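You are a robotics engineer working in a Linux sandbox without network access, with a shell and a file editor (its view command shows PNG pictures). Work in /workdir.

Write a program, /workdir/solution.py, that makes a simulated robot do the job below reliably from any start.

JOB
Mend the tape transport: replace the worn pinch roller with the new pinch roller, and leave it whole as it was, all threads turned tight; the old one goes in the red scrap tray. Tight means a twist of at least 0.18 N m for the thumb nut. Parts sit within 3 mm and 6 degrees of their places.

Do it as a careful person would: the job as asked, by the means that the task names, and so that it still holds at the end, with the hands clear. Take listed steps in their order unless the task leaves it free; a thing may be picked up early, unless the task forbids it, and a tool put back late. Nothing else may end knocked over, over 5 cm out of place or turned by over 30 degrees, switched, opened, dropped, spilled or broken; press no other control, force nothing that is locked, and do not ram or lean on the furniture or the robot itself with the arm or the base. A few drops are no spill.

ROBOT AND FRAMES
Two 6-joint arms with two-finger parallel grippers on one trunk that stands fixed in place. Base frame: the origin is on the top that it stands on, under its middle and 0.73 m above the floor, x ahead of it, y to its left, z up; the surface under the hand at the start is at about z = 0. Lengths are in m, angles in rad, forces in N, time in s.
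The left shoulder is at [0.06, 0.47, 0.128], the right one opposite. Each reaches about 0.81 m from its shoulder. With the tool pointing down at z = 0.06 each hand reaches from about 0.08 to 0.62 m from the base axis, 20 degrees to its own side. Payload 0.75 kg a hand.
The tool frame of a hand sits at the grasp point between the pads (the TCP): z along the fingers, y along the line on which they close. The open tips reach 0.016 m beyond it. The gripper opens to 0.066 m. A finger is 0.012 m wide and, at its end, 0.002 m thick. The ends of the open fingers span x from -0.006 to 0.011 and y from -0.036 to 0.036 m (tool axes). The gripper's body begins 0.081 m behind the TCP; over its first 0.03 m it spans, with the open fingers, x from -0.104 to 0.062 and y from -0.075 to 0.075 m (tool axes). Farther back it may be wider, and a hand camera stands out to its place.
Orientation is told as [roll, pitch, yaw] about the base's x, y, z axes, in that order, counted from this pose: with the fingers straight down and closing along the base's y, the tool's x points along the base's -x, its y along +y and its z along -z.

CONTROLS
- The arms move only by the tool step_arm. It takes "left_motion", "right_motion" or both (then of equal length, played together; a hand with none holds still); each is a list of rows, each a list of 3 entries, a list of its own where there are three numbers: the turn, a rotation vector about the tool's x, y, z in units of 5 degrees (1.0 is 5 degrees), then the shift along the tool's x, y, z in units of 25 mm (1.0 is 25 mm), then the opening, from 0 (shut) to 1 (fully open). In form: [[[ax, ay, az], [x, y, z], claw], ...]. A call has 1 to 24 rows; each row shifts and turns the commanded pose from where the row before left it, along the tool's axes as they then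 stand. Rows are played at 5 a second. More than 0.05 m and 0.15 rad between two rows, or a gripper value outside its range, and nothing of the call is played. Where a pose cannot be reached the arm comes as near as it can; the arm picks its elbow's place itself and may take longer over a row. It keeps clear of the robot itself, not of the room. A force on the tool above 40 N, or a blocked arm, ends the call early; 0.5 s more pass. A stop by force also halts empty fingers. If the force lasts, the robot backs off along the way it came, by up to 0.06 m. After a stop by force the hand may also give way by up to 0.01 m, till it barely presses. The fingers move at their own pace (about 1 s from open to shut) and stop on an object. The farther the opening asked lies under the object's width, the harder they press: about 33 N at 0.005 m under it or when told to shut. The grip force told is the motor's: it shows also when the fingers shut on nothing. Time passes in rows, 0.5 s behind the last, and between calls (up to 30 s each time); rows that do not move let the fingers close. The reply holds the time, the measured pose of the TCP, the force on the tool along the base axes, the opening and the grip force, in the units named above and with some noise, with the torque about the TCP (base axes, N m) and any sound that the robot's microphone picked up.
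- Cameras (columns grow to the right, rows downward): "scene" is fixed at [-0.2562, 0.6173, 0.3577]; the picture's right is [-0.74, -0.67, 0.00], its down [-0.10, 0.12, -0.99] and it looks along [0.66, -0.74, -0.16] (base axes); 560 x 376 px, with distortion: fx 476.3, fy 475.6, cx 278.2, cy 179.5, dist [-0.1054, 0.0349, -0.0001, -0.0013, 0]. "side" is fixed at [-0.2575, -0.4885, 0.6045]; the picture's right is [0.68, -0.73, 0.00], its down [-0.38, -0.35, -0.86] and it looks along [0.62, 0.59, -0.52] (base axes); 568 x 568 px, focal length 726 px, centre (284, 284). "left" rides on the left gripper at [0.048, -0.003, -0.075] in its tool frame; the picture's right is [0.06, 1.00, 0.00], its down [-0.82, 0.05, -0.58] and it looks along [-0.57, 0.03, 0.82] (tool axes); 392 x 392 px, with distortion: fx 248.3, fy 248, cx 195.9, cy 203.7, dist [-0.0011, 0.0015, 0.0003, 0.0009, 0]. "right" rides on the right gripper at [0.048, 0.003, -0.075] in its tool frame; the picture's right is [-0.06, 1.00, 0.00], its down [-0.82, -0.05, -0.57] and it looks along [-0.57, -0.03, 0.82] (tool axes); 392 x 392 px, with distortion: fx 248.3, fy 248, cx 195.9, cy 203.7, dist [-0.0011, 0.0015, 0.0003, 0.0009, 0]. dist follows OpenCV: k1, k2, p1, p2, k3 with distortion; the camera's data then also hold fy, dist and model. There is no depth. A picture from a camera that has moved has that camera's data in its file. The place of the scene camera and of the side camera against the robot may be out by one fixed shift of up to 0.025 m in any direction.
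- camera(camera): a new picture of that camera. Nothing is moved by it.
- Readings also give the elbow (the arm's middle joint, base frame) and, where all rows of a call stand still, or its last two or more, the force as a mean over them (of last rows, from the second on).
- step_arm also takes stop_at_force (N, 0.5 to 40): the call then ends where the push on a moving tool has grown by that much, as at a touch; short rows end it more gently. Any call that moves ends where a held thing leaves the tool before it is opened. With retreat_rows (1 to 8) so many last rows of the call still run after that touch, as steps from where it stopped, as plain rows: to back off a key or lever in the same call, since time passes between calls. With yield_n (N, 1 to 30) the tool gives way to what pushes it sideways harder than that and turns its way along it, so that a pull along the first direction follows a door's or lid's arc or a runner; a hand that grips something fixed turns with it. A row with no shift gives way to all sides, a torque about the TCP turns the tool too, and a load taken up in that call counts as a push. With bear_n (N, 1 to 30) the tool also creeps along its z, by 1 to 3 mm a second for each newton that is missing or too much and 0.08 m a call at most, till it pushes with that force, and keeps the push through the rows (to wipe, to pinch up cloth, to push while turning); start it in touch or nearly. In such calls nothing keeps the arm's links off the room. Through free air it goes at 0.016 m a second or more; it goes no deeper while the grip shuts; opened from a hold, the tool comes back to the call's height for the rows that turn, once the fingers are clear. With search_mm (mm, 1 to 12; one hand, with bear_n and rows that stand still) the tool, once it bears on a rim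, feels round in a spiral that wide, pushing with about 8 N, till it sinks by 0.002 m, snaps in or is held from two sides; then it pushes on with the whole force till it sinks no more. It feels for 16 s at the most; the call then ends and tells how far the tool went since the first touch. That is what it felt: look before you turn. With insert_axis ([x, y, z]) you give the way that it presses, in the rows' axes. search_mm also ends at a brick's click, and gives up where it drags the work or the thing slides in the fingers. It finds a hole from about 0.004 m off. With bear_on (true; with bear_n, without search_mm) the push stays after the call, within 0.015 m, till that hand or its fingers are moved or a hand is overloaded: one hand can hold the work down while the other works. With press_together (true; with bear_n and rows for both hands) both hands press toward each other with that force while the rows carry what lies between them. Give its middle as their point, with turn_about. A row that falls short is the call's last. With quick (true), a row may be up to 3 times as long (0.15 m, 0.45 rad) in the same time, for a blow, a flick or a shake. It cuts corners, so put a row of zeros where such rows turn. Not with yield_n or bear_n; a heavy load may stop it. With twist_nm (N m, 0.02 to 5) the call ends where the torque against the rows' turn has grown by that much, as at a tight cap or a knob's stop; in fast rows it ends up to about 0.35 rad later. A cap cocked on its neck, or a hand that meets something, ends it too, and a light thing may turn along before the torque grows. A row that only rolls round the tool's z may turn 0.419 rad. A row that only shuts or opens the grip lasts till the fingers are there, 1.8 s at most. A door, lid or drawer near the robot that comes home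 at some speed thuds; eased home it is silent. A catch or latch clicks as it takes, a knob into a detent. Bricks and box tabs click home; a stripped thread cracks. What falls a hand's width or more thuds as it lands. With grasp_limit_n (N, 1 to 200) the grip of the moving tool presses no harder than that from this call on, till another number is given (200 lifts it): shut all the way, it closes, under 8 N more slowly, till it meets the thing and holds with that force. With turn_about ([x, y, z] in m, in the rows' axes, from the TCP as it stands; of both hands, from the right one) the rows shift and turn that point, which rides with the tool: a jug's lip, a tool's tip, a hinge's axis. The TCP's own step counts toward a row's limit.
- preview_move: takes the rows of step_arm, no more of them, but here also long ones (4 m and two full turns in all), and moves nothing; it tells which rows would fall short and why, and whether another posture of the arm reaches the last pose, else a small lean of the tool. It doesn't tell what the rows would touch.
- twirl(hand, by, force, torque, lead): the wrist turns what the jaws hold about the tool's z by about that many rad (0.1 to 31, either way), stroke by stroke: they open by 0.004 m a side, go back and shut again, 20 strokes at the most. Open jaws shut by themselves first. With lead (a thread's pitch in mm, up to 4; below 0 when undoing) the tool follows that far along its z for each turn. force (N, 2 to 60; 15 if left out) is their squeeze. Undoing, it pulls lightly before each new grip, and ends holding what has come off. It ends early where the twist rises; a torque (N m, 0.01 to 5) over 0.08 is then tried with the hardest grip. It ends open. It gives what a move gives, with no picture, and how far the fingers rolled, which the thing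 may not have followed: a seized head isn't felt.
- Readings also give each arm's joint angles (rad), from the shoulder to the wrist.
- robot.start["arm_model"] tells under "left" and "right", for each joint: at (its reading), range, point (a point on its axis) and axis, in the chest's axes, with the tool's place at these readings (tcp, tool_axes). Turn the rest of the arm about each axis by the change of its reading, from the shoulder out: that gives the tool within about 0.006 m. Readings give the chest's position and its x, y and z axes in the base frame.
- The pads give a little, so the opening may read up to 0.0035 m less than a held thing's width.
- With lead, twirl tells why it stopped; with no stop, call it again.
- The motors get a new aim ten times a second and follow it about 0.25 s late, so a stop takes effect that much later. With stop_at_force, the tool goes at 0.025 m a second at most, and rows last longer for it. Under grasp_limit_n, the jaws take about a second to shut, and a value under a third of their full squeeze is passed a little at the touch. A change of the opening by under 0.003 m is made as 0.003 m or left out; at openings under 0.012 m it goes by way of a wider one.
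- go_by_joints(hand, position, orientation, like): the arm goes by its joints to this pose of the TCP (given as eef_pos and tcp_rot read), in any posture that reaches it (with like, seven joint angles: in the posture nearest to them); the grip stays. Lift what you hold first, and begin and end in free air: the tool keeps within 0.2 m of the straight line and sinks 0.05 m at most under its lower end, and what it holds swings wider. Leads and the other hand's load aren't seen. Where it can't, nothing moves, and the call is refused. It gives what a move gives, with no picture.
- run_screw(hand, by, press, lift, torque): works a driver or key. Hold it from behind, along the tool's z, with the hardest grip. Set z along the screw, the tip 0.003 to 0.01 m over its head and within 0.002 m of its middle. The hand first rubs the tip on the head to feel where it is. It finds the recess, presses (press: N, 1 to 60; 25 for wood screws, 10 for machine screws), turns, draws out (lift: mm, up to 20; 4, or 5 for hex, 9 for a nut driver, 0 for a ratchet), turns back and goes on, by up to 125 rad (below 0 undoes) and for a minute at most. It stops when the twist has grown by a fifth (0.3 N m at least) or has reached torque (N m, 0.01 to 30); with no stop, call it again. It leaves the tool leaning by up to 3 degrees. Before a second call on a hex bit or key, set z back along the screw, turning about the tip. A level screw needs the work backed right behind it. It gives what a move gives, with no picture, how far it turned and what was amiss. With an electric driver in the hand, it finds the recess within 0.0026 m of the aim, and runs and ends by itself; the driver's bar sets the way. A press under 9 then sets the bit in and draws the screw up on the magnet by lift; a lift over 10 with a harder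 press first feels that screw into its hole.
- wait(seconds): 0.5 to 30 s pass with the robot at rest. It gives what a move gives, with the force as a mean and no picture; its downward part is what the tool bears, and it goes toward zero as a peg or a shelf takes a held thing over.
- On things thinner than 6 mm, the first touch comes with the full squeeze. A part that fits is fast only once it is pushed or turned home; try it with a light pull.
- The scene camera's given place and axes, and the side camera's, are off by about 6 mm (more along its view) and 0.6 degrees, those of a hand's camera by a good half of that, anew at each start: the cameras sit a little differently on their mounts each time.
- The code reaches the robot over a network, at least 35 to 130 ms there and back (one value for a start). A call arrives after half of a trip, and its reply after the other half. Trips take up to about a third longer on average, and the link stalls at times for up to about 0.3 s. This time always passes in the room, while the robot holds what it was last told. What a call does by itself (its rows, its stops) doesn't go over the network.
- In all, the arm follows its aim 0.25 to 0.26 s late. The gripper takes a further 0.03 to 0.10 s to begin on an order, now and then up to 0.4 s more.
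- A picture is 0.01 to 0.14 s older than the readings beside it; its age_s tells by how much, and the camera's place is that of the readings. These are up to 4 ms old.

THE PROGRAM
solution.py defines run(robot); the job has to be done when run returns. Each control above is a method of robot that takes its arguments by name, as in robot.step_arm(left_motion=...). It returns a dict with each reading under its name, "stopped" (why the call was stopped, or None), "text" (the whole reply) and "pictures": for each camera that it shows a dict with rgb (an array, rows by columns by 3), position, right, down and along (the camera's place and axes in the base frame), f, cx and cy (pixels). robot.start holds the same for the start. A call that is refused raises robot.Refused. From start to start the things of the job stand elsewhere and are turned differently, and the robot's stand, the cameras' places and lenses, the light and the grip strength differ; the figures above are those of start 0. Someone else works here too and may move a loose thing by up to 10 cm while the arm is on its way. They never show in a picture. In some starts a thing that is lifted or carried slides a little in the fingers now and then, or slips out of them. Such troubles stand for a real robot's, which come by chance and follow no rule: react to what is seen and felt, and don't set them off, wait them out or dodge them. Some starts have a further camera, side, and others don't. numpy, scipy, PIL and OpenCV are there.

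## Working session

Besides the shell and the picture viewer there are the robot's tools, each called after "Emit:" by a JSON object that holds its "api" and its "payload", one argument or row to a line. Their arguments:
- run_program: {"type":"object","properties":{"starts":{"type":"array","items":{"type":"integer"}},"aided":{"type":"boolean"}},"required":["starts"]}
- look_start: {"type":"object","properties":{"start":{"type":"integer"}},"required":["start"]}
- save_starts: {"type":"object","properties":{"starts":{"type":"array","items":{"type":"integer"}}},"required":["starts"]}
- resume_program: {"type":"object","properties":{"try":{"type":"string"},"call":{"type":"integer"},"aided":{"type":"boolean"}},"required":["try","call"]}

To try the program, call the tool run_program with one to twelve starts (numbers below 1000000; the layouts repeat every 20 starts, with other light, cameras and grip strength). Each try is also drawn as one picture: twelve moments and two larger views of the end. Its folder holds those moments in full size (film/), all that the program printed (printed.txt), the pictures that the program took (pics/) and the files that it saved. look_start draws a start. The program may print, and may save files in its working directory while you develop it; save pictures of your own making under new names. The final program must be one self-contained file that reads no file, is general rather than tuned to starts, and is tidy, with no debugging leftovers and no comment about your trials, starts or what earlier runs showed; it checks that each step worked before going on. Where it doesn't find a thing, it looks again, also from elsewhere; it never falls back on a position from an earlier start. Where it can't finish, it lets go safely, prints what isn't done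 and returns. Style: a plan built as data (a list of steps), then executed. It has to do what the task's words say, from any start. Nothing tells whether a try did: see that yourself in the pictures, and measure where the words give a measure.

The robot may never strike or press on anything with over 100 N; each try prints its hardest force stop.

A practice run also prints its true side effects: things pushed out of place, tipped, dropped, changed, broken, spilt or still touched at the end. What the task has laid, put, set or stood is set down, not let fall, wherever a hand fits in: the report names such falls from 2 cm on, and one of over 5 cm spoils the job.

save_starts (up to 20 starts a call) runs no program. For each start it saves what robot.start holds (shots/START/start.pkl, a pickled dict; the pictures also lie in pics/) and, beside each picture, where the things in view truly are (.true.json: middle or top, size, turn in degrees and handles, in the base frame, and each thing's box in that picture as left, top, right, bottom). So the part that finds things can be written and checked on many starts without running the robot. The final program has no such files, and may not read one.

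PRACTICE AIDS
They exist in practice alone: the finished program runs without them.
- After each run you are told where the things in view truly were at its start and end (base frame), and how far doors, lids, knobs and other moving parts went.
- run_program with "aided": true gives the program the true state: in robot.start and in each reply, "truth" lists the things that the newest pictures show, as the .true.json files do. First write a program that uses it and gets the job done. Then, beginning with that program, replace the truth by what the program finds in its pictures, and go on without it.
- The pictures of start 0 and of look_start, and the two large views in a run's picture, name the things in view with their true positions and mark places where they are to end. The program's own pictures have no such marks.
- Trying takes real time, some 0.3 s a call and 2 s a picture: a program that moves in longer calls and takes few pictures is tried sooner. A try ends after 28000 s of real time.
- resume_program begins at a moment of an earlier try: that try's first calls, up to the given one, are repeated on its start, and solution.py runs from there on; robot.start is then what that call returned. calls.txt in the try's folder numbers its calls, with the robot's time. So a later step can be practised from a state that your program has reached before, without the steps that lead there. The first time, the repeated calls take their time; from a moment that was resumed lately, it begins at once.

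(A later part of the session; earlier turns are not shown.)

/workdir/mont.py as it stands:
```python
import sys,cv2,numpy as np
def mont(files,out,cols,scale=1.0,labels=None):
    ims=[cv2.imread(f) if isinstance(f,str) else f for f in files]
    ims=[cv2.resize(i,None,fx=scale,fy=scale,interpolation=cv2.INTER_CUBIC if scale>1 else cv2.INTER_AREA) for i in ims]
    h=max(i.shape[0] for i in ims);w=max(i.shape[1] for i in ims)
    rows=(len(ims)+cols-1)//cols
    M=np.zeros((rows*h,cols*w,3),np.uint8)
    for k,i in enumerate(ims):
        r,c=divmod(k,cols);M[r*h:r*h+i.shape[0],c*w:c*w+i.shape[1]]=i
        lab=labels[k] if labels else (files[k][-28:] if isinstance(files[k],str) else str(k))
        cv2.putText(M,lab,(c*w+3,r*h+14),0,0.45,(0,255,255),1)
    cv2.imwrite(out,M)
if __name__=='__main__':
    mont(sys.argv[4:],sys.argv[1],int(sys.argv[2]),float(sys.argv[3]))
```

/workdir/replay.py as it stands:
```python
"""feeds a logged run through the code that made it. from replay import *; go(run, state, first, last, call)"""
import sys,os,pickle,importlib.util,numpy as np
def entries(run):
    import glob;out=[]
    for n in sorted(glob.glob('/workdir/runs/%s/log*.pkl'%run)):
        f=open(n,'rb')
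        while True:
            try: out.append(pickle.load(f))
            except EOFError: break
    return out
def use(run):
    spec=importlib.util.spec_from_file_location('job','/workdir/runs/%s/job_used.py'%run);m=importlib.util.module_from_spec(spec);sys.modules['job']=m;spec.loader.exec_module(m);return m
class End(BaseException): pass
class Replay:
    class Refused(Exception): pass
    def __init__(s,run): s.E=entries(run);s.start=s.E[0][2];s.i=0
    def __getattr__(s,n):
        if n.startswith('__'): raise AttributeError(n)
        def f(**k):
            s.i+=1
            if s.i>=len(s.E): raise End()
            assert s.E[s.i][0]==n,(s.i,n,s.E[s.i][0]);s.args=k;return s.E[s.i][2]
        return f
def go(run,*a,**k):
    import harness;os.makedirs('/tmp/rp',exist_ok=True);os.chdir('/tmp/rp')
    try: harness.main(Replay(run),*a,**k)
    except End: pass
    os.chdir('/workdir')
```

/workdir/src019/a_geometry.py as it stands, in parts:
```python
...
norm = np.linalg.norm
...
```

Emit:
{"api": "run_program", "payload": {
  "starts": [100,101,102,103,104,105,106,107,108,109,110,111]
}}

```text
start 100: the program ran to its end; ended at 1093 s after 796 calls; force stops 0; side effects: none; picture: runs/019_start100/film.png
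truly, at the start (base frame, m): tape guide middle [0.335, 0.172, 0.063], turned -90.0 degrees; tape guide middle [0.335, 0.008, 0.063], turned -90.0 degrees; new pinch roller middle [0.246, -0.205, 0.017], turned -21.0 degrees; roller cap middle [0.321, 0.062, 0.07], turned -90.0 degrees; head shield middle [0.335, 0.09, 0.088], turned -90.0 degrees; cover spacer middle [0.335, 0.008, 0.092], turned -90.0 degrees; head cover middle [0.335, 0.09, 0.105], turned -90.0 degrees; thumb nut middle [0.335, 0.172, 0.118], turned -90.0 degrees; thumb nut middle [0.335, 0.008, 0.118], turned -90.0 degrees; worn pinch roller middle [0.321, 0.062, 0.056], turned -90.0 degrees; scrap top [0.43, -0.175, 0.013], turned -90.0 degrees; tape transport middle [0.335, 0.09, 0.066], turned -90.0 degrees; tape transport work board middle [0.335, 0.09, 0.005], turned -90.0 degrees; red scrap tray middle [0.43, -0.175, 0.02], turned -90.0 degrees; tape transport leaflet middle [0.605, 0.09, 0.133], turned -90.0 degrees
truly, at the end (base frame, m): tape guide middle [0.335, 0.172, 0.063], turned -90.0 degrees; tape guide middle [0.334, 0.008, 0.063], turned -90.0 degrees; new pinch roller middle [0.32, 0.062, 0.056], turned -20.0 degrees; roller cap middle [0.32, 0.062, 0.07], turned -69.0 degrees; head shield middle [0.335, 0.09, 0.088], turned -90.0 degrees; cover spacer middle [0.334, 0.008, 0.092], turned -93.0 degrees; head cover middle [0.335, 0.09, 0.105], turned -90.0 degrees; thumb nut middle [0.334, 0.172, 0.118], turned -90.0 degrees; thumb nut middle [0.334, 0.008, 0.118], turned 58.0 degrees; worn pinch roller middle [0.433, -0.173, 0.021], turned -94.0 degrees; scrap top [0.43, -0.175, 0.013], turned -90.0 degrees; yellow choir t-shirt middle [0.28, -0.454, 0.033], its own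 corners (two of the hem, then the upper outer ends) [[0.214, -0.457, 0.002], [0.27, -0.459, 0.001], [0.308, -0.553, 0.001], [0.222, -0.376, 0.006]], the middle of its top edge [0.362, -0.46, 0.002], 20% lying open; red scrap tray middle [0.43, -0.175, 0.02], turned -90.0 degrees; tape transport middle [0.334, 0.09, 0.066], turned -90.0 degrees; tape transport work board middle [0.335, 0.09, 0.005], turned -90.0 degrees; orange record cloth middle [0.278, 0.613, 0.02], its own corners [[0.265, 0.605, 0.001], [0.205, 0.541, 0.006], [0.345, 0.55, 0.001], [0.32, 0.688, 0.001]], 29% lying open
The new pinch roller is in, the transport is whole and the worn roller lies in the scrap tray.

start 101: the program ran to its end; ended at 1053 s after 746 calls; force stops 0; side effects: none; picture: runs/019_start101/film.png
truly, at the start (base frame, m): tape guide middle [0.335, 0.172, 0.063], turned -90.0 degrees; tape guide middle [0.335, 0.008, 0.063], turned -90.0 degrees; new pinch roller middle [0.23, -0.085, 0.017], turned -164.0 degrees; roller cap middle [0.321, 0.062, 0.07], turned -90.0 degrees; head shield middle [0.335, 0.09, 0.088], turned -90.0 degrees; cover spacer middle [0.335, 0.008, 0.092], turned -90.0 degrees; head cover middle [0.335, 0.09, 0.105], turned -90.0 degrees; thumb nut middle [0.335, 0.172, 0.118], turned -90.0 degrees; thumb nut middle [0.335, 0.008, 0.118], turned -90.0 degrees; worn pinch roller middle [0.321, 0.062, 0.056], turned -90.0 degrees; scrap top [0.43, -0.175, 0.013], turned -90.0 degrees; tape transport middle [0.335, 0.09, 0.066], turned -90.0 degrees; tape transport work board middle [0.335, 0.09, 0.005], turned -90.0 degrees; red scrap tray middle [0.43, -0.175, 0.02], turned -90.0 degrees; tape transport leaflet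 middle [0.605, 0.09, 0.133], turned -90.0 degrees; yellow choir t-shirt middle [0.28, -0.454, 0.033], its own corners (two of the hem, then the upper outer ends) [[0.214, -0.457, 0.002], [0.27, -0.459, 0.001], [0.308, -0.553, 0.001], [0.222, -0.376, 0.006]], the middle of its top edge [0.362, -0.46, 0.002], 20% lying open
truly, at the end (base frame, m): tape guide middle [0.333, 0.173, 0.063], turned -90.0 degrees; tape guide middle [0.332, 0.009, 0.063], turned -90.0 degrees; new pinch roller middle [0.318, 0.063, 0.056], turned -165.0 degrees; roller cap middle [0.319, 0.063, 0.07], turned -91.0 degrees; head shield middle [0.333, 0.09, 0.088], turned -90.0 degrees; cover spacer middle [0.332, 0.009, 0.092], turned -91.0 degrees; head cover middle [0.333, 0.091, 0.105], turned -91.0 degrees; thumb nut middle [0.333, 0.173, 0.118], turned -105.0 degrees; thumb nut middle [0.332, 0.009, 0.118], turned -104.0 degrees; worn pinch roller middle [0.432, -0.176, 0.021], turned -90.0 degrees; scrap top [0.43, -0.175, 0.013], turned -90.0 degrees; yellow choir t-shirt middle [0.28, -0.454, 0.033], its own corners (two of the hem, then the upper outer ends) [[0.214, -0.457, 0.002], [0.27, -0.459, 0.001], [0.308, -0.553, 0.001], [0.222, -0.376, 0.006]], the middle of its top edge [0.362, -0.46, 0.002], 20% lying open; red scrap tray middle [0.43, -0.175, 0.02], turned -90.0 degrees; tape transport middle [0.333, 0.091, 0.066], turned -90.0 degrees; tape transport work board middle [0.335, 0.09, 0.005], turned -90.0 degrees; orange record cloth middle [0.278, 0.613, 0.02], its own corners [[0.265, 0.605, 0.001], [0.205, 0.541, 0.006], [0.345, 0.55, 0.001], [0.32, 0.688, 0.001]], 29% lying open
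The new pinch roller is in, the transport is whole and the worn roller lies in the scrap tray.

start 102: the program ran to its end; ended at 1114 s after 729 calls; force stops 1, the hardest at 40 N; side effects: none; picture: runs/019_start102/film.png
truly, at the start (base frame, m): tape guide middle [0.335, 0.122, 0.063], turned -90.0 degrees; tape guide middle [0.335, -0.042, 0.063], turned -90.0 degrees; new pinch roller middle [0.259, -0.247, 0.017], turned -58.0 degrees; roller cap middle [0.321, 0.012, 0.07], turned -90.0 degrees; head shield middle [0.335, 0.04, 0.088], turned -90.0 degrees; cover spacer middle [0.335, -0.042, 0.092], turned -90.0 degrees; head cover middle [0.335, 0.04, 0.105], turned -90.0 degrees; thumb nut middle [0.335, 0.122, 0.118], turned -90.0 degrees; thumb nut middle [0.335, -0.042, 0.118], turned -90.0 degrees; worn pinch roller middle [0.321, 0.012, 0.056], turned -90.0 degrees; scrap top [0.43, -0.225, 0.013], turned -90.0 degrees; tape transport middle [0.335, 0.04, 0.066], turned -90.0 degrees; tape transport work board middle [0.335, 0.04, 0.005], turned -90.0 degrees; red scrap tray middle [0.43, -0.225, 0.02], turned -90.0 degrees; tape transport leaflet middle [0.605, 0.04, 0.133], turned -90.0 degrees; yellow choir t-shirt middle [0.28, -0.504, 0.033], its own corners (two of the hem, then the upper outer ends) [[0.214, -0.507, 0.002], [0.27, -0.509, 0.001], [0.308, -0.603, 0.001], [0.222, -0.426, 0.006]], the middle of its top edge [0.362, -0.51, 0.002], 20% lying open
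truly, at the end (base frame, m): tape guide middle [0.333, 0.123, 0.063], turned -90.0 degrees; tape guide middle [0.333, -0.041, 0.063], turned -90.0 degrees; new pinch roller middle [0.319, 0.013, 0.056], turned -58.0 degrees; roller cap middle [0.319, 0.013, 0.07], turned -60.0 degrees; head shield middle [0.334, 0.04, 0.088], turned -90.0 degrees; cover spacer middle [0.333, -0.041, 0.092], turned -90.0 degrees; head cover middle [0.334, 0.041, 0.105], turned -90.0 degrees; thumb nut middle [0.333, 0.123, 0.118], turned -74.0 degrees; thumb nut middle [0.333, -0.041, 0.118], turned 136.0 degrees; worn pinch roller middle [0.432, -0.225, 0.021], turned -95.0 degrees; scrap top [0.43, -0.225, 0.013], turned -90.0 degrees; yellow choir t-shirt middle [0.28, -0.504, 0.033], its own corners (two of the hem, then the upper outer ends) [[0.214, -0.507, 0.002], [0.27, -0.509, 0.001], [0.308, -0.603, 0.001], [0.222, -0.426, 0.006]], the middle of its top edge [0.362, -0.51, 0.002], 20% lying open; red scrap tray middle [0.43, -0.225, 0.02], turned -90.0 degrees; orange record cloth middle [0.278, 0.563, 0.02], its own corners [[0.265, 0.555, 0.001], [0.205, 0.491, 0.006], [0.345, 0.5, 0.001], [0.32, 0.638, 0.001]], 29% lying open; tape transport middle [0.333, 0.041, 0.066], turned -90.0 degrees; tape transport work board middle [0.335, 0.04, 0.005], turned -90.0 degrees
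start_nut right nut: the right nut slipped out of the fingers
The new pinch roller is in, the transport is whole and the worn roller lies in the scrap tray.

start 103: the program ran to its end; ended at 1057 s after 779 calls; force stops 0; side effects: none; picture: runs/019_start103/film.png
truly, at the start (base frame, m): tape guide middle [0.335, 0.172, 0.063], turned -90.0 degrees; tape guide middle [0.335, 0.008, 0.063], turned -90.0 degrees; new pinch roller middle [0.273, -0.177, 0.017], turned -34.0 degrees; roller cap middle [0.321, 0.062, 0.07], turned -90.0 degrees; head shield middle [0.335, 0.09, 0.088], turned -90.0 degrees; cover spacer middle [0.335, 0.172, 0.092], turned -90.0 degrees; head cover middle [0.335, 0.09, 0.105], turned -90.0 degrees; thumb nut middle [0.335, 0.172, 0.118], turned -90.0 degrees; thumb nut middle [0.335, 0.008, 0.118], turned -90.0 degrees; worn pinch roller middle [0.321, 0.062, 0.056], turned -90.0 degrees; scrap top [0.43, -0.175, 0.013], turned -90.0 degrees; tape transport middle [0.335, 0.09, 0.066], turned -90.0 degrees; tape transport work board middle [0.335, 0.09, 0.005], turned -90.0 degrees; red scrap tray middle [0.43, -0.175, 0.02], turned -90.0 degrees; tape transport leaflet middle [0.605, 0.09, 0.133], turned -90.0 degrees
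truly, at the end (base frame, m): tape guide middle [0.334, 0.172, 0.063], turned -90.0 degrees; tape guide middle [0.333, 0.009, 0.063], turned -90.0 degrees; new pinch roller middle [0.319, 0.062, 0.056], turned -35.0 degrees; roller cap middle [0.319, 0.062, 0.07], turned -92.0 degrees; head shield middle [0.334, 0.091, 0.088], turned -90.0 degrees; cover spacer middle [0.334, 0.172, 0.092], turned -90.0 degrees; head cover middle [0.334, 0.091, 0.105], turned -91.0 degrees; thumb nut middle [0.334, 0.172, 0.118], turned -104.0 degrees; thumb nut middle [0.333, 0.008, 0.118], turned -90.0 degrees; worn pinch roller middle [0.431, -0.176, 0.021], turned -94.0 degrees; scrap top [0.43, -0.175, 0.013], turned -90.0 degrees; yellow choir t-shirt middle [0.28, -0.454, 0.033], its own corners (two of the hem, then the upper outer ends) [[0.214, -0.457, 0.002], [0.27, -0.459, 0.001], [0.308, -0.553, 0.001], [0.222, -0.376, 0.006]], the middle of its top edge [0.362, -0.46, 0.002], 20% lying open; tape transport middle [0.333, 0.09, 0.066], turned -90.0 degrees; red scrap tray middle [0.43, -0.175, 0.02], turned -90.0 degrees; tape transport work board middle [0.335, 0.09, 0.005], turned -90.0 degrees; tape transport leaflet middle [0.605, 0.09, 0.133], turned -90.0 degrees
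The new pinch roller is in, the transport is whole and the worn roller lies in the scrap tray.

start 104: the program ran to its end; ended at 1341 s after 1008 calls; force stops 0; side effects: none; picture: runs/019_start104/film.png
truly, at the start (base frame, m): tape guide middle [0.335, 0.172, 0.063], turned -90.0 degrees; tape guide middle [0.335, 0.008, 0.063], turned -90.0 degrees; new pinch roller middle [0.256, -0.208, 0.017], turned 140.0 degrees; roller cap middle [0.321, 0.062, 0.07], turned -90.0 degrees; head shield middle [0.335, 0.09, 0.088], turned -90.0 degrees; head cover middle [0.335, 0.09, 0.105], turned -90.0 degrees; thumb nut middle [0.335, 0.172, 0.118], turned -90.0 degrees; thumb nut middle [0.335, 0.008, 0.118], turned -90.0 degrees; worn pinch roller middle [0.321, 0.062, 0.056], turned -90.0 degrees; scrap top [0.43, -0.175, 0.013], turned -90.0 degrees; tape transport middle [0.335, 0.09, 0.066], turned -90.0 degrees; red scrap tray middle [0.43, -0.175, 0.02], turned -90.0 degrees; tape transport work board middle [0.335, 0.09, 0.005], turned -90.0 degrees; tape transport leaflet middle [0.605, 0.09, 0.133], turned -90.0 degrees; yellow choir t-shirt middle [0.28, -0.454, 0.033], its own corners (two of the hem, then the upper outer ends) [[0.214, -0.457, 0.002], [0.27, -0.459, 0.001], [0.308, -0.553, 0.001], [0.222, -0.376, 0.006]], the middle of its top edge [0.362, -0.46, 0.002], 20% lying open
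truly, at the end (base frame, m): tape guide middle [0.332, 0.174, 0.063], turned -92.0 degrees; tape guide middle [0.326, 0.01, 0.063], turned -92.0 degrees; new pinch roller middle [0.314, 0.064, 0.056], turned 136.0 degrees; roller cap middle [0.314, 0.064, 0.07], turned -93.0 degrees; head shield middle [0.329, 0.092, 0.088], turned -92.0 degrees; cover spacer middle [0.327, 0.009, 0.092], turned -91.0 degrees; head cover middle [0.33, 0.091, 0.105], turned -92.0 degrees; thumb nut middle [0.332, 0.174, 0.118], turned -105.0 degrees; thumb nut middle [0.326, 0.01, 0.118], turned -145.0 degrees; worn pinch roller middle [0.433, -0.176, 0.021], turned -90.0 degrees; scrap top [0.43, -0.175, 0.013], turned -90.0 degrees; yellow choir t-shirt middle [0.28, -0.454, 0.033], its own corners (two of the hem, then the upper outer ends) [[0.214, -0.457, 0.002], [0.27, -0.459, 0.001], [0.308, -0.553, 0.001], [0.222, -0.376, 0.006]], the middle of its top edge [0.362, -0.46, 0.002], 20% lying open; red scrap tray middle [0.43, -0.175, 0.02], turned -90.0 degrees; tape transport middle [0.329, 0.092, 0.066], turned -92.0 degrees; tape transport work board middle [0.335, 0.09, 0.005], turned -90.0 degrees; orange record cloth middle [0.278, 0.613, 0.02], its own corners [[0.265, 0.605, 0.001], [0.205, 0.541, 0.006], [0.345, 0.55, 0.001], [0.32, 0.688, 0.001]], 29% lying open
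put_on shield: the shield is not seen in the fingers
put_on shield: the fingers missed the shield
put_on shield: the fingers missed the shield
The new pinch roller is in, the transport is whole and the worn roller lies in the scrap tray.

start 105: the program ran to its end; ended at 1068 s after 745 calls; force stops 0; side effects: none; picture: runs/019_start105/film.png
truly, at the start (base frame, m): tape guide middle [0.335, 0.272, 0.063], turned -90.0 degrees; new pinch roller middle [0.238, -0.05, 0.017], turned -107.0 degrees; roller cap middle [0.321, 0.162, 0.07], turned -90.0 degrees; head shield middle [0.335, 0.19, 0.088], turned -90.0 degrees; cover spacer middle [0.335, 0.272, 0.092], turned -90.0 degrees; head cover middle [0.335, 0.19, 0.105], turned -90.0 degrees; thumb nut middle [0.335, 0.272, 0.118], turned -90.0 degrees; thumb nut middle [0.335, 0.108, 0.118], turned -90.0 degrees; worn pinch roller middle [0.321, 0.162, 0.056], turned -90.0 degrees; scrap top [0.348, -0.033, 0.013], turned -131.0 degrees; tape transport middle [0.335, 0.19, 0.066], turned -90.0 degrees; tape transport work board middle [0.335, 0.19, 0.005], turned -90.0 degrees; yellow choir t-shirt middle [0.28, -0.354, 0.033], its own corners (two of the hem, then the upper outer ends) [[0.214, -0.357, 0.002], [0.271, -0.359, 0.001], [0.308, -0.452, 0.001], [0.223, -0.276, 0.006]], the middle of its top edge [0.362, -0.36, 0.002], 20% lying open; plywood locker door middle [0.339, -0.835, 0.325], turned to 0.0 degrees (shut 0.0, open 85.0); tape transport leaflet middle [0.605, 0.19, 0.133], turned -90.0 degrees; red scrap tray middle [0.348, -0.033, 0.02], turned -131.0 degrees
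truly, at the end (base frame, m): tape guide middle [0.333, 0.273, 0.063], turned -90.0 degrees; new pinch roller middle [0.32, 0.162, 0.056], turned -107.0 degrees; roller cap middle [0.32, 0.163, 0.07], turned -91.0 degrees; head shield middle [0.333, 0.19, 0.088], turned -89.0 degrees; cover spacer middle [0.333, 0.273, 0.092], turned -88.0 degrees; head cover middle [0.334, 0.191, 0.105], turned -90.0 degrees; thumb nut middle [0.333, 0.273, 0.118], turned -9.0 degrees; thumb nut middle [0.334, 0.109, 0.118], turned -135.0 degrees; worn pinch roller middle [0.35, -0.034, 0.021], turned -78.0 degrees; scrap top [0.349, -0.033, 0.013], turned -130.0 degrees; yellow choir t-shirt middle [0.28, -0.354, 0.033], its own corners (two of the hem, then the upper outer ends) [[0.214, -0.357, 0.002], [0.271, -0.359, 0.001], [0.308, -0.452, 0.001], [0.223, -0.276, 0.006]], the middle of its top edge [0.362, -0.36, 0.002], 20% lying open; tape transport middle [0.333, 0.191, 0.066], turned -89.0 degrees; tape transport work board middle [0.336, 0.19, 0.005], turned -90.0 degrees; red scrap tray middle [0.349, -0.033, 0.02], turned -130.0 degrees; tape transport leaflet middle [0.605, 0.19, 0.133], turned -90.0 degrees; orange record cloth middle [0.278, 0.713, 0.02], its own corners [[0.265, 0.705, 0.001], [0.205, 0.641, 0.006], [0.345, 0.65, 0.001], [0.32, 0.788, 0.001]], 29% lying open
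truly, parts that move: plywood locker door turns from 0 (shut) to 85 (open) degrees: 0 at the start, 0 to 0 on the way, 0 at the end
start_nut right nut: the right nut slipped out of the fingers
The new pinch roller is in, the transport is whole and the worn roller lies in the scrap tray.

start 106: the program ran to its end; ended at 1057 s after 732 calls; force stops 0; side effects: none; picture: runs/019_start106/film.png
truly, at the start (base frame, m): tape guide middle [0.335, 0.172, 0.063], turned -90.0 degrees; tape guide middle [0.335, 0.008, 0.063], turned -90.0 degrees; new pinch roller middle [0.274, -0.11, 0.017], turned -56.0 degrees; roller cap middle [0.321, 0.062, 0.07], turned -90.0 degrees; head shield middle [0.335, 0.09, 0.088], turned -90.0 degrees; cover spacer middle [0.335, 0.008, 0.092], turned -90.0 degrees; head cover middle [0.335, 0.09, 0.105], turned -90.0 degrees; thumb nut middle [0.335, 0.172, 0.118], turned -90.0 degrees; thumb nut middle [0.335, 0.008, 0.118], turned -90.0 degrees; worn pinch roller middle [0.321, 0.062, 0.056], turned -90.0 degrees; scrap top [0.43, -0.175, 0.013], turned -90.0 degrees; tape transport middle [0.335, 0.09, 0.066], turned -90.0 degrees; red scrap tray middle [0.43, -0.175, 0.02], turned -90.0 degrees; tape transport work board middle [0.335, 0.09, 0.005], turned -90.0 degrees; tape transport leaflet middle [0.609, 0.122, 0.133], turned -90.0 degrees; yellow choir t-shirt middle [0.28, -0.454, 0.033], its own corners (two of the hem, then the upper outer ends) [[0.214, -0.457, 0.002], [0.27, -0.459, 0.001], [0.308, -0.553, 0.001], [0.222, -0.376, 0.006]], the middle of its top edge [0.362, -0.46, 0.002], 20% lying open
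truly, at the end (base frame, m): tape guide middle [0.331, 0.173, 0.063], turned -90.0 degrees; tape guide middle [0.332, 0.009, 0.063], turned -90.0 degrees; new pinch roller middle [0.318, 0.062, 0.056], turned -55.0 degrees; roller cap middle [0.318, 0.063, 0.07], turned -89.0 degrees; head shield middle [0.332, 0.09, 0.088], turned -90.0 degrees; cover spacer middle [0.332, 0.008, 0.092], turned -89.0 degrees; head cover middle [0.332, 0.09, 0.105], turned -89.0 degrees; thumb nut middle [0.331, 0.173, 0.118], turned -91.0 degrees; thumb nut middle [0.332, 0.009, 0.118], turned -91.0 degrees; worn pinch roller middle [0.431, -0.177, 0.021], turned -89.0 degrees; scrap top [0.43, -0.175, 0.013], turned -90.0 degrees; yellow choir t-shirt middle [0.28, -0.454, 0.033], its own corners (two of the hem, then the upper outer ends) [[0.214, -0.457, 0.002], [0.27, -0.459, 0.001], [0.308, -0.553, 0.001], [0.222, -0.376, 0.006]], the middle of its top edge [0.362, -0.46, 0.002], 20% lying open; red scrap tray middle [0.43, -0.175, 0.02], turned -90.0 degrees; tape transport middle [0.332, 0.091, 0.066], turned -90.0 degrees; tape transport work board middle [0.335, 0.09, 0.005], turned -90.0 degrees; orange record cloth middle [0.278, 0.613, 0.02], its own corners [[0.265, 0.605, 0.001], [0.205, 0.541, 0.006], [0.345, 0.55, 0.001], [0.32, 0.688, 0.001]], 29% lying open
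The new pinch roller is in, the transport is whole and the worn roller lies in the scrap tray.

start 107: the program ran to its end; ended at 1087 s after 780 calls; force stops 0; side effects: none; picture: runs/019_start107/film.png
truly, at the start (base frame, m): tape guide middle [0.335, 0.172, 0.063], turned -90.0 degrees; tape guide middle [0.335, 0.008, 0.063], turned -90.0 degrees; new pinch roller middle [0.166, -0.161, 0.014], turned 75.0 degrees; roller cap middle [0.321, 0.062, 0.07], turned -90.0 degrees; head shield middle [0.335, 0.09, 0.088], turned -90.0 degrees; cover spacer middle [0.335, 0.008, 0.092], turned -90.0 degrees; head cover middle [0.335, 0.09, 0.105], turned -90.0 degrees; thumb nut middle [0.335, 0.172, 0.118], turned -90.0 degrees; thumb nut middle [0.335, 0.008, 0.118], turned -90.0 degrees; worn pinch roller middle [0.321, 0.062, 0.056], turned -90.0 degrees; scrap top [0.314, -0.156, 0.013], turned -128.0 degrees; tape transport middle [0.335, 0.09, 0.066], turned -90.0 degrees; red scrap tray middle [0.314, -0.156, 0.02], turned -128.0 degrees; tape transport work board middle [0.335, 0.09, 0.005], turned -90.0 degrees; tape transport leaflet middle [0.605, 0.09, 0.133], turned -90.0 degrees; yellow choir t-shirt middle [0.28, -0.454, 0.033], its own corners (two of the hem, then the upper outer ends) [[0.214, -0.457, 0.002], [0.27, -0.459, 0.001], [0.308, -0.553, 0.001], [0.222, -0.376, 0.006]], the middle of its top edge [0.362, -0.46, 0.002], 20% lying open
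truly, at the end (base frame, m): tape guide middle [0.332, 0.173, 0.063], turned -90.0 degrees; tape guide middle [0.332, 0.009, 0.063], turned -90.0 degrees; new pinch roller middle [0.318, 0.063, 0.056], turned 75.0 degrees; roller cap middle [0.318, 0.063, 0.07], turned -115.0 degrees; head shield middle [0.332, 0.092, 0.088], turned -90.0 degrees; cover spacer middle [0.333, 0.009, 0.092], turned -113.0 degrees; head cover middle [0.332, 0.092, 0.105], turned -90.0 degrees; thumb nut middle [0.332, 0.173, 0.118], turned -125.0 degrees; thumb nut middle [0.332, 0.009, 0.118], turned -99.0 degrees; worn pinch roller middle [0.316, -0.154, 0.021], turned -83.0 degrees; scrap top [0.314, -0.156, 0.013], turned -128.0 degrees; yellow choir t-shirt middle [0.28, -0.454, 0.033], its own corners (two of the hem, then the upper outer ends) [[0.214, -0.457, 0.002], [0.27, -0.459, 0.001], [0.308, -0.553, 0.001], [0.222, -0.376, 0.006]], the middle of its top edge [0.362, -0.46, 0.002], 20% lying open; red scrap tray middle [0.314, -0.156, 0.02], turned -128.0 degrees; tape transport middle [0.332, 0.091, 0.066], turned -90.0 degrees; tape transport work board middle [0.335, 0.09, 0.005], turned -90.0 degrees; orange record cloth middle [0.278, 0.613, 0.02], its own corners [[0.265, 0.605, 0.001], [0.205, 0.541, 0.006], [0.345, 0.55, 0.001], [0.32, 0.688, 0.001]], 29% lying open
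The new pinch roller is in, the transport is whole and the worn roller lies in the scrap tray.

start 108: the program ran to its end; ended at 1013 s after 727 calls; force stops 0; side effects: none; picture: runs/019_start108/film.png
truly, at the start (base frame, m): tape guide middle [0.335, 0.222, 0.063], turned -90.0 degrees; tape guide middle [0.335, 0.058, 0.063], turned -90.0 degrees; new pinch roller middle [0.232, -0.111, 0.017], turned -5.0 degrees; roller cap middle [0.321, 0.112, 0.07], turned -90.0 degrees; head shield middle [0.335, 0.14, 0.088], turned -90.0 degrees; cover spacer middle [0.335, 0.222, 0.092], turned -90.0 degrees; cover spacer middle [0.335, 0.058, 0.092], turned -90.0 degrees; head cover middle [0.335, 0.14, 0.105], turned -90.0 degrees; thumb nut middle [0.335, 0.222, 0.118], turned -90.0 degrees; thumb nut middle [0.335, 0.058, 0.118], turned -90.0 degrees; worn pinch roller middle [0.321, 0.112, 0.056], turned -90.0 degrees; scrap top [0.43, -0.125, 0.013], turned -90.0 degrees; tape transport middle [0.335, 0.14, 0.066], turned -90.0 degrees; red scrap tray middle [0.43, -0.125, 0.02], turned -90.0 degrees; tape transport work board middle [0.335, 0.14, 0.005], turned -90.0 degrees; tape transport leaflet middle [0.605, 0.14, 0.133], turned -90.0 degrees
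truly, at the end (base frame, m): tape guide middle [0.333, 0.222, 0.063], turned -90.0 degrees; tape guide middle [0.332, 0.058, 0.063], turned -90.0 degrees; new pinch roller middle [0.318, 0.113, 0.056], turned -4.0 degrees; roller cap middle [0.319, 0.112, 0.07], turned -93.0 degrees; head shield middle [0.333, 0.139, 0.088], turned -90.0 degrees; cover spacer middle [0.333, 0.222, 0.092], turned -90.0 degrees; cover spacer middle [0.332, 0.058, 0.092], turned -91.0 degrees; head cover middle [0.333, 0.139, 0.105], turned -90.0 degrees; thumb nut middle [0.333, 0.222, 0.118], turned -89.0 degrees; thumb nut middle [0.332, 0.058, 0.118], turned 169.0 degrees; worn pinch roller middle [0.431, -0.127, 0.021], turned -91.0 degrees; scrap top [0.43, -0.125, 0.013], turned -90.0 degrees; yellow choir t-shirt middle [0.28, -0.404, 0.033], its own corners (two of the hem, then the upper outer ends) [[0.214, -0.407, 0.002], [0.27, -0.409, 0.001], [0.308, -0.503, 0.001], [0.222, -0.326, 0.006]], the middle of its top edge [0.362, -0.41, 0.002], 20% lying open; tape transport middle [0.333, 0.14, 0.066], turned -90.0 degrees; tape transport work board middle [0.335, 0.14, 0.005], turned -90.0 degrees; red scrap tray middle [0.43, -0.125, 0.02], turned -90.0 degrees
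The new pinch roller is in, the transport is whole and the worn roller lies in the scrap tray.

start 109: the program ran to its end; ended at 1354 s after 919 calls; force stops 0; side effects: none; picture: runs/019_start109/film.png
truly, at the start (base frame, m): tape guide middle [0.335, 0.172, 0.063], turned -90.0 degrees; tape guide middle [0.335, 0.008, 0.063], turned -90.0 degrees; new pinch roller middle [0.244, -0.146, 0.017], turned 69.0 degrees; roller cap middle [0.321, 0.062, 0.07], turned -90.0 degrees; head shield middle [0.335, 0.09, 0.088], turned -90.0 degrees; head cover middle [0.335, 0.09, 0.105], turned -90.0 degrees; thumb nut middle [0.335, 0.172, 0.118], turned -90.0 degrees; thumb nut middle [0.335, 0.008, 0.118], turned -90.0 degrees; worn pinch roller middle [0.321, 0.062, 0.056], turned -90.0 degrees; scrap top [0.43, -0.175, 0.013], turned -90.0 degrees; tape transport middle [0.335, 0.09, 0.066], turned -90.0 degrees; tape transport work board middle [0.335, 0.09, 0.005], turned -90.0 degrees; red scrap tray middle [0.43, -0.175, 0.02], turned -90.0 degrees; tape transport leaflet middle [0.605, 0.09, 0.133], turned -90.0 degrees
truly, at the end (base frame, m): tape guide middle [0.33, 0.173, 0.063], turned -89.0 degrees; tape guide middle [0.332, 0.009, 0.063], turned -89.0 degrees; new pinch roller middle [0.317, 0.062, 0.056], turned 71.0 degrees; roller cap middle [0.317, 0.063, 0.07], turned -63.0 degrees; head shield middle [0.331, 0.09, 0.088], turned -90.0 degrees; head cover middle [0.331, 0.091, 0.105], turned -89.0 degrees; thumb nut middle [0.33, 0.173, 0.118], turned 57.0 degrees; thumb nut middle [0.332, 0.009, 0.118], turned -133.0 degrees; worn pinch roller middle [0.429, -0.178, 0.021], turned -89.0 degrees; scrap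 top [0.43, -0.175, 0.013], turned -90.0 degrees; yellow choir t-shirt middle [0.28, -0.454, 0.033], its own corners (two of the hem, then the upper outer ends) [[0.214, -0.457, 0.002], [0.27, -0.459, 0.001], [0.308, -0.553, 0.001], [0.222, -0.376, 0.006]], the middle of its top edge [0.362, -0.46, 0.002], 20% lying open; red scrap tray middle [0.43, -0.175, 0.02], turned -90.0 degrees; tape transport middle [0.331, 0.091, 0.066], turned -89.0 degrees; tape transport work board middle [0.335, 0.09, 0.005], turned -90.0 degrees; orange record cloth middle [0.278, 0.613, 0.02], its own corners [[0.265, 0.605, 0.001], [0.205, 0.541, 0.006], [0.345, 0.55, 0.001], [0.32, 0.688, 0.001]], 29% lying open; tape transport leaflet middle [0.605, 0.09, 0.133], turned -90.0 degrees
put_on shield: the shield slipped out of the fingers
start_nut left nut: the left nut slipped out of the fingers
The new pinch roller is in, the transport is whole and the worn roller lies in the scrap tray.

start 110: the program ran to its end; ended at 1345 s after 1062 calls; force stops 0; side effects: none; picture: runs/019_start110/film.png
truly, at the start (base frame, m): tape guide middle [0.335, 0.172, 0.063], turned -90.0 degrees; tape guide middle [0.335, 0.008, 0.063], turned -90.0 degrees; new pinch roller middle [0.202, -0.108, 0.017], turned 99.0 degrees; roller cap middle [0.321, 0.062, 0.07], turned -90.0 degrees; head shield middle [0.335, 0.09, 0.088], turned -90.0 degrees; cover spacer middle [0.335, 0.008, 0.092], turned -90.0 degrees; head cover middle [0.335, 0.09, 0.105], turned -90.0 degrees; thumb nut middle [0.335, 0.172, 0.118], turned -90.0 degrees; thumb nut middle [0.335, 0.008, 0.118], turned -90.0 degrees; worn pinch roller middle [0.321, 0.062, 0.056], turned -90.0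 degrees; scrap top [0.43, -0.175, 0.013], turned -90.0 degrees; tape transport middle [0.335, 0.09, 0.066], turned -90.0 degrees; tape transport work board middle [0.335, 0.09, 0.005], turned -90.0 degrees; red scrap tray middle [0.43, -0.175, 0.02], turned -90.0 degrees; tape transport leaflet middle [0.605, 0.09, 0.133], turned -90.0 degrees; yellow choir t-shirt middle [0.28, -0.454, 0.033], its own corners (two of the hem, then the upper outer ends) [[0.214, -0.457, 0.002], [0.27, -0.459, 0.001], [0.308, -0.553, 0.001], [0.222, -0.376, 0.006]], the middle of its top edge [0.362, -0.46, 0.002], 20% lying open
truly, at the end (base frame, m): tape guide middle [0.334, 0.172, 0.063], turned -90.0 degrees; tape guide middle [0.334, 0.008, 0.063], turned -90.0 degrees; new pinch roller middle [0.32, 0.061, 0.056], turned 102.0 degrees; roller cap middle [0.32, 0.062, 0.07], turned -91.0 degrees; head shield middle [0.334, 0.09, 0.088], turned -90.0 degrees; cover spacer middle [0.333, 0.008, 0.092], turned -99.0 degrees; head cover middle [0.334, 0.089, 0.105], turned -90.0 degrees; thumb nut middle [0.334, 0.172, 0.118], turned -147.0 degrees; thumb nut middle [0.334, 0.008, 0.118], turned -133.0 degrees; worn pinch roller middle [0.433, -0.175, 0.021], turned -84.0 degrees; scrap top [0.431, -0.176, 0.013], turned -90.0 degrees; yellow choir t-shirt middle [0.28, -0.454, 0.033], its own corners (two of the hem, then the upper outer ends) [[0.214, -0.457, 0.002], [0.27, -0.459, 0.001], [0.308, -0.553, 0.001], [0.222, -0.376, 0.006]], the middle of its top edge [0.362, -0.46, 0.002], 20% lying open; red scrap tray middle [0.431, -0.176, 0.02], turned -90.0 degrees; tape transport middle [0.334, 0.09, 0.066], turned -90.0 degrees; tape transport work board middle [0.336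, 0.089, 0.005], turned -90.0 degrees; orange record cloth middle [0.278, 0.613, 0.02], its own corners [[0.265, 0.605, 0.001], [0.205, 0.541, 0.006], [0.345, 0.55, 0.001], [0.32, 0.688, 0.001]], 29% lying open
The new pinch roller is in, the transport is whole and the worn roller lies in the scrap tray.

start 111: the program ran to its end; ended at 1040 s after 756 calls; force stops 0; side effects: none; picture: runs/019_start111/film.png
truly, at the start (base frame, m): tape guide middle [0.335, 0.272, 0.063], turned -90.0 degrees; tape guide middle [0.335, 0.108, 0.063], turned -90.0 degrees; new pinch roller middle [0.138, -0.001, 0.008], turned 106.0 degrees; roller cap middle [0.321, 0.162, 0.07], turned -90.0 degrees; head shield middle [0.335, 0.19, 0.088], turned -90.0 degrees; cover spacer middle [0.335, 0.108, 0.092], turned -90.0 degrees; head cover middle [0.335, 0.19, 0.105], turned -90.0 degrees; thumb nut middle [0.335, 0.272, 0.118], turned -90.0 degrees; thumb nut middle [0.335, 0.108, 0.118], turned -90.0 degrees; worn pinch roller middle [0.321, 0.162, 0.056], turned -90.0 degrees; scrap top [0.43, -0.075, 0.013], turned -90.0 degrees; tape transport middle [0.335, 0.19, 0.066], turned -90.0 degrees; tape transport work board middle [0.335, 0.19, 0.005], turned -90.0 degrees; yellow choir t-shirt middle [0.28, -0.354, 0.033], its own corners (two of the hem, then the upper outer ends) [[0.214, -0.357, 0.002], [0.271, -0.359, 0.001], [0.308, -0.452, 0.001], [0.223, -0.276, 0.006]], the middle of its top edge [0.362, -0.36, 0.002], 20% lying open; tape transport leaflet middle [0.605, 0.19, 0.133], turned -90.0 degrees; plywood locker door middle [0.339, -0.835, 0.325], turned to 0.0 degrees (shut 0.0, open 85.0)
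truly, at the end (base frame, m): tape guide middle [0.334, 0.272, 0.063], turned -91.0 degrees; tape guide middle [0.332, 0.109, 0.063], turned -91.0 degrees; new pinch roller middle [0.319, 0.162, 0.056], turned 105.0 degrees; roller cap middle [0.319, 0.163, 0.07], turned -99.0 degrees; head shield middle [0.332, 0.19, 0.088], turned -91.0 degrees; cover spacer middle [0.332, 0.108, 0.092], turned -91.0 degrees; head cover middle [0.333, 0.191, 0.105], turned -91.0 degrees; thumb nut middle [0.334, 0.272, 0.118], turned -98.0 degrees; thumb nut middle [0.332, 0.108, 0.118], turned -90.0 degrees; worn pinch roller middle [0.431, -0.077, 0.021], turned -89.0 degrees; scrap top [0.43, -0.075, 0.013], turned -90.0 degrees; yellow choir t-shirt middle [0.28, -0.354, 0.033], its own corners (two of the hem, then the upper outer ends) [[0.214, -0.357, 0.002], [0.271, -0.359, 0.001], [0.308, -0.452, 0.001], [0.223, -0.276, 0.006]], the middle of its top edge [0.362, -0.36, 0.002], 20% lying open; tape transport middle [0.333, 0.19, 0.066], turned -91.0 degrees; tape transport work board middle [0.335, 0.19, 0.005], turned -90.0 degrees; red scrap tray middle [0.43, -0.075, 0.02], turned -90.0 degrees; tape transport leaflet middle [0.605, 0.19, 0.133], turned -90.0 degrees
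truly, parts that move: plywood locker door turns from 0 (shut) to 85 (open) degrees: 0 at the start, 0 to 0 on the way, 0 at the end
put_on cover: the cover slipped out of the fingers
The new pinch roller is in, the transport is whole and the worn roller lies in the scrap tray.
```

```bash
cd /workdir
python3 - <<'E'
import numpy as np
# deck x,y,yaw ; roller, cap, shield, cover, left nut, right nut (true ends as reported)
R={100:((.334,.09,-90),(.32,.062),(.32,.062),(.335,.09),(.335,.09),(.334,.172),(.334,.008)),
101:((.333,.091,-90),(.318,.063),(.319,.063),(.333,.09),(.333,.091),(.333,.173),(.332,.009)),
102:((.333,.041,-90),(.319,.013),(.319,.013),(.334,.04),(.334,.041),(.333,.123),(.333,-.041)),
103:((.333,.09,-90),(.319,.062),(.319,.062),(.334,.091),(.334,.091),(.334,.172),(.333,.008)),
104:((.329,.092,-92),(.314,.064),(.314,.064),(.329,.092),(.33,.091),(.332,.174),(.326,.01)),
105:((.333,.191,-89),(.32,.162),(.32,.163),(.333,.19),(.334,.191),(.333,.273),(.334,.109)),
106:((.332,.091,-90),(.318,.062),(.318,.063),(.332,.09),(.332,.09),(.331,.173),(.332,.009)),
107:((.332,.091,-90),(.318,.063),(.318,.063),(.332,.092),(.332,.092),(.332,.173),(.332,.009)),
108:((.333,.14,-90),(.318,.113),(.319,.112),(.333,.139),(.333,.139),(.333,.222),(.332,.058)),
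109:((.331,.091,-89),(.317,.062),(.317,.063),(.331,.09),(.331,.091),(.33,.173),(.332,.009)),
110:((.334,.09,-90),(.32,.061),(.32,.062),(.334,.09),(.334,.089),(.334,.172),(.334,.008)),
111:((.333,.19,-91),(.319,.162),(.319,.163),(.332,.19),(.333,.191),(.334,.272),(.332,.108))}
seat=np.array([(-.014,-.028),(-.014,-.028),(0,0),(0,0),(0,.082),(0,-.082)])
for s,(d,*p) in R.items():
    a=np.radians(d[2]+90);M=np.array([[np.cos(a),-np.sin(a)],[np.sin(a),np.cos(a)]])
    print(s,np.round(np.linalg.norm(np.array(p)-d[:2]-seat@M.T,axis=1)*1e3,1))
E
for s in 110 100; do awk '{t=$2; if($4=="camera") c++; print}' runs/019_start$s/calls.txt | tail -420 | awk '{printf "%s", ($4=="camera"?"C":($2-p>3?"L":".")); p=$2} END{print ""}'; done
```

```text
100 [0. 0. 1. 1. 0. 0.]
101 [1. 0. 1. 0. 0. 1.]
102 [0.  0.  1.4 1.  0.  0. ]
103 [0.  0.  1.4 1.4 1.  0. ]
104 [0.5 0.5 0.  1.4 0.1 0.1]
105 [0.9 0.6 1.  1.  1.4 0.4]
106 [1. 0. 1. 1. 1. 0.]
107 [0. 0. 1. 1. 0. 0.]
108 [1.4 0.  1.  1.  0.  1. ]
109 [0.9 0.5 1.  0.  0.4 0.4]
110 [1. 0. 0. 1. 0. 0.]
111 [0.5 0.9 1.  1.  0.4 0.4]
L...C.C............C......C.C..C.C..CL.C.C..C...CLC.C...........C.C.C........C.C.C.C..CLC.C....C...CL.C.C...C.C...C.C.....C.C.C.C..CL.C.C...C.........CLLC.C.............C.C......C.C.C..LLC....L...LC..L.LC...L.LC..L.LC...L.LC......................LC.........C.............C........CL.C.C.C....CLC.C.............C.C...C.C.CLLC.....L...LC..L.LC...L.LC...L.LCL.LC....................LC........C........C...................CL
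L....LL.C.C....C.........CLC.C.....CL.C.C.C.....CL.C.C.C.C.C.C..CLC.C.C..CL.C.C.........C.C.C........C.C.C.C..CL.C.C..C...CLC.C....C.C.C..CLC.C....C..CL.C.C.C.C..CLC.C..C....CL.C.C...C.CLLC...L...LC...L.LC....L.LC..L.LC......L.LC..........C.......................C..............C........................C.......C.........CL.C.C...C.....CLC.C......C.C.C..C.C...LLCL...LC..L.LCL.LC.L.LCL.LC.................C............CL
```

View /workdir/runs/019_start104/film.png

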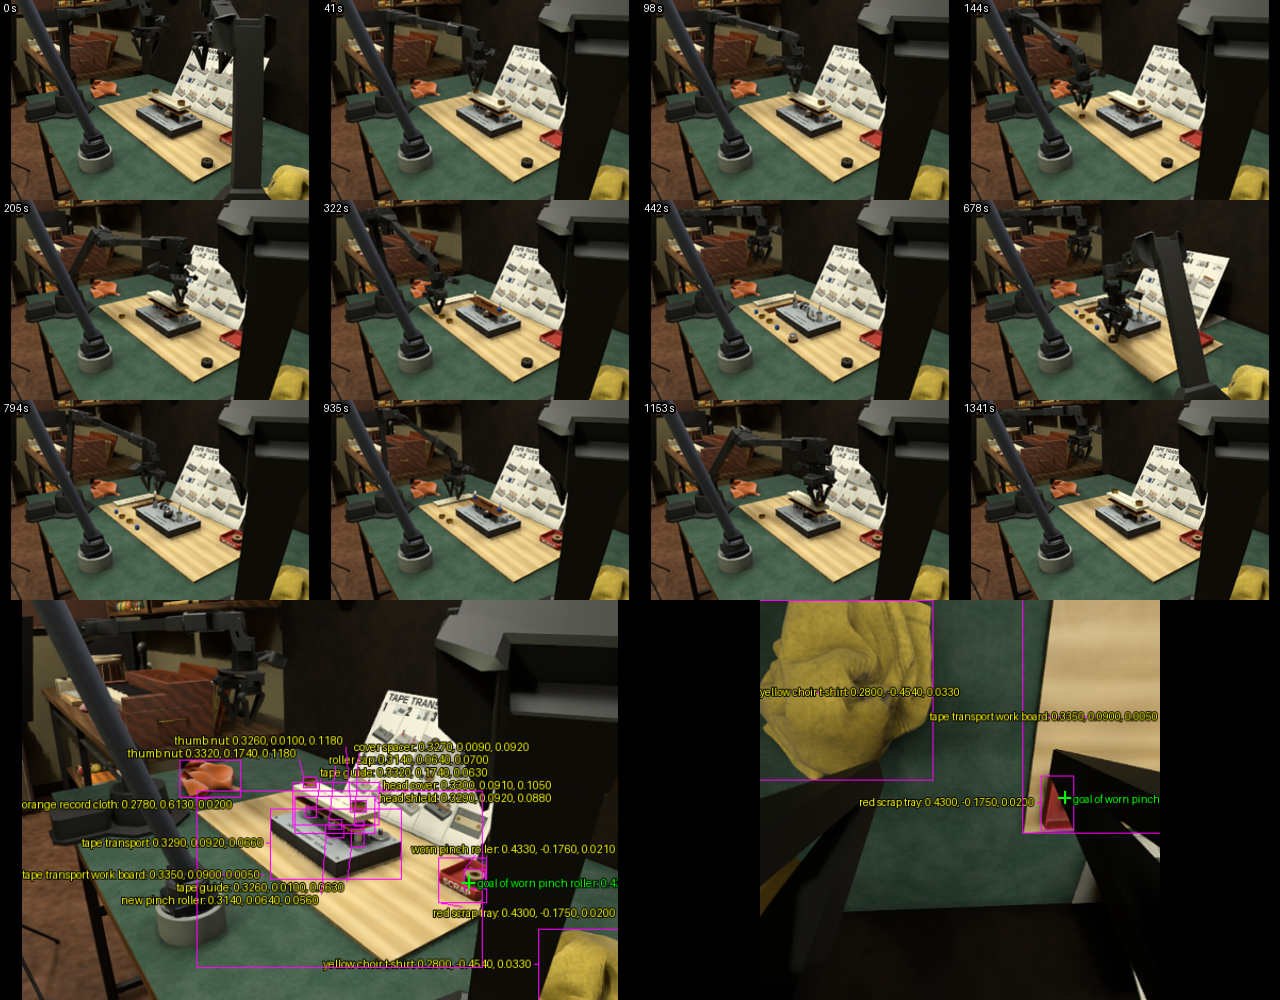

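```bash
cd /workdir; cat pic.py; awk '$4=="camera" && $2>690 && $2<900 {printf "%s:%s ", $1,$2}' runs/019_start104/calls.txt; echo; ls runs/019_start104/pics | grep png | sed -n 120,130p; ls runs/019_start104
```

```text
"python3 pic.py RUN first_call cols scale crop(x0,y0,x1,y1 or -) calls..."
import sys,cv2,numpy as np
from replay import entries
from mont import mont
run,first,cols,k,crop=sys.argv[1],int(sys.argv[2]),int(sys.argv[3]),float(sys.argv[4]),sys.argv[5]
E=entries(run);ims=[];lab=[]
for c in sys.argv[6:]:
    i=int(c)-first
    while E[i][0]!='camera': i-=1
    im=E[i][2]['pictures'][E[i][1]['camera']]['rgb'][::-1,::-1,::-1]
    if crop!='-': x0,y0,x1,y1=map(int,crop.split(','));im=im[y0:y1,x0:x1]
    ims.append(np.uint8(255*(im/255.)**.75));lab.append(str(i+first))
mont(ims,'v/a.png',cols,k,lab)
507:694.8 509:697.4 514:703.9 517:710.9 519:712.4 523:715.5 531:722.9 533:727.4 535:731.0 539:736.4 541:737.8 543:739.3 546:742.3 553:751.9 555:754.5 557:756.1 563:760.9 571:771.0 574:777.8 576:782.2 579:789.0 582:795.8 584:803.4 589:807.5 595:813.4 598:824.5 600:826.7 605:831.3 607:833.3 609:835.7 612:838.9 614:844.8 616:846.4 620:850.9 623:854.5 626:861.6 628:863.6 636:870.6 638:873.0 640:875.4 642:877.6 645:881.0 648:891.3 650:893.0 652:895.0 
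523_left.png
528_left.png
537_right.png
539_right.png
546_right.png
553_right.png
555_right.png
557_right.png
562_right.png
565_left.png
567_left.png
calls.txt
film
film.png
pics
printed.txt
solution.py
```

```bash
cd /workdir; cat > pic2.py <<'E'
"python3 pic2.py RUN cols scale t0 t1 [every]: the program's own pictures between two robot times"
import sys,glob,cv2,numpy as np,os
from mont import mont
run,cols,k,t0,t1=sys.argv[1],int(sys.argv[2]),float(sys.argv[3]),float(sys.argv[4]),float(sys.argv[5]);ev=int(sys.argv[6]) if len(sys.argv)>6 else 1
C=[l.split() for l in open('runs/%s/calls.txt'%run) if l[0].isdigit()];C=[c for c in C if c[3]=='camera']
P=[p for p in sorted(glob.glob('runs/%s/pics/*.png'%run),key=lambda p:int(os.path.basename(p).split('_')[0])) if not os.path.basename(p).startswith('000')]
print(len(C),len(P));ims=[];lab=[]
for c,p in [x for x in zip(C,P) if t0<=float(x[0][1])<=t1][::ev]:
    ims.append(np.uint8(255*(cv2.imread(p)[::-1,::-1]/255.)**.75));lab.append('%s t%s'%(os.path.basename(p)[:5],c[1]))
mont(ims,'v/a.png',cols,k,lab)
E
python3 pic2.py 019_start104 6 0.6 725 856
```

```text
221 221
```

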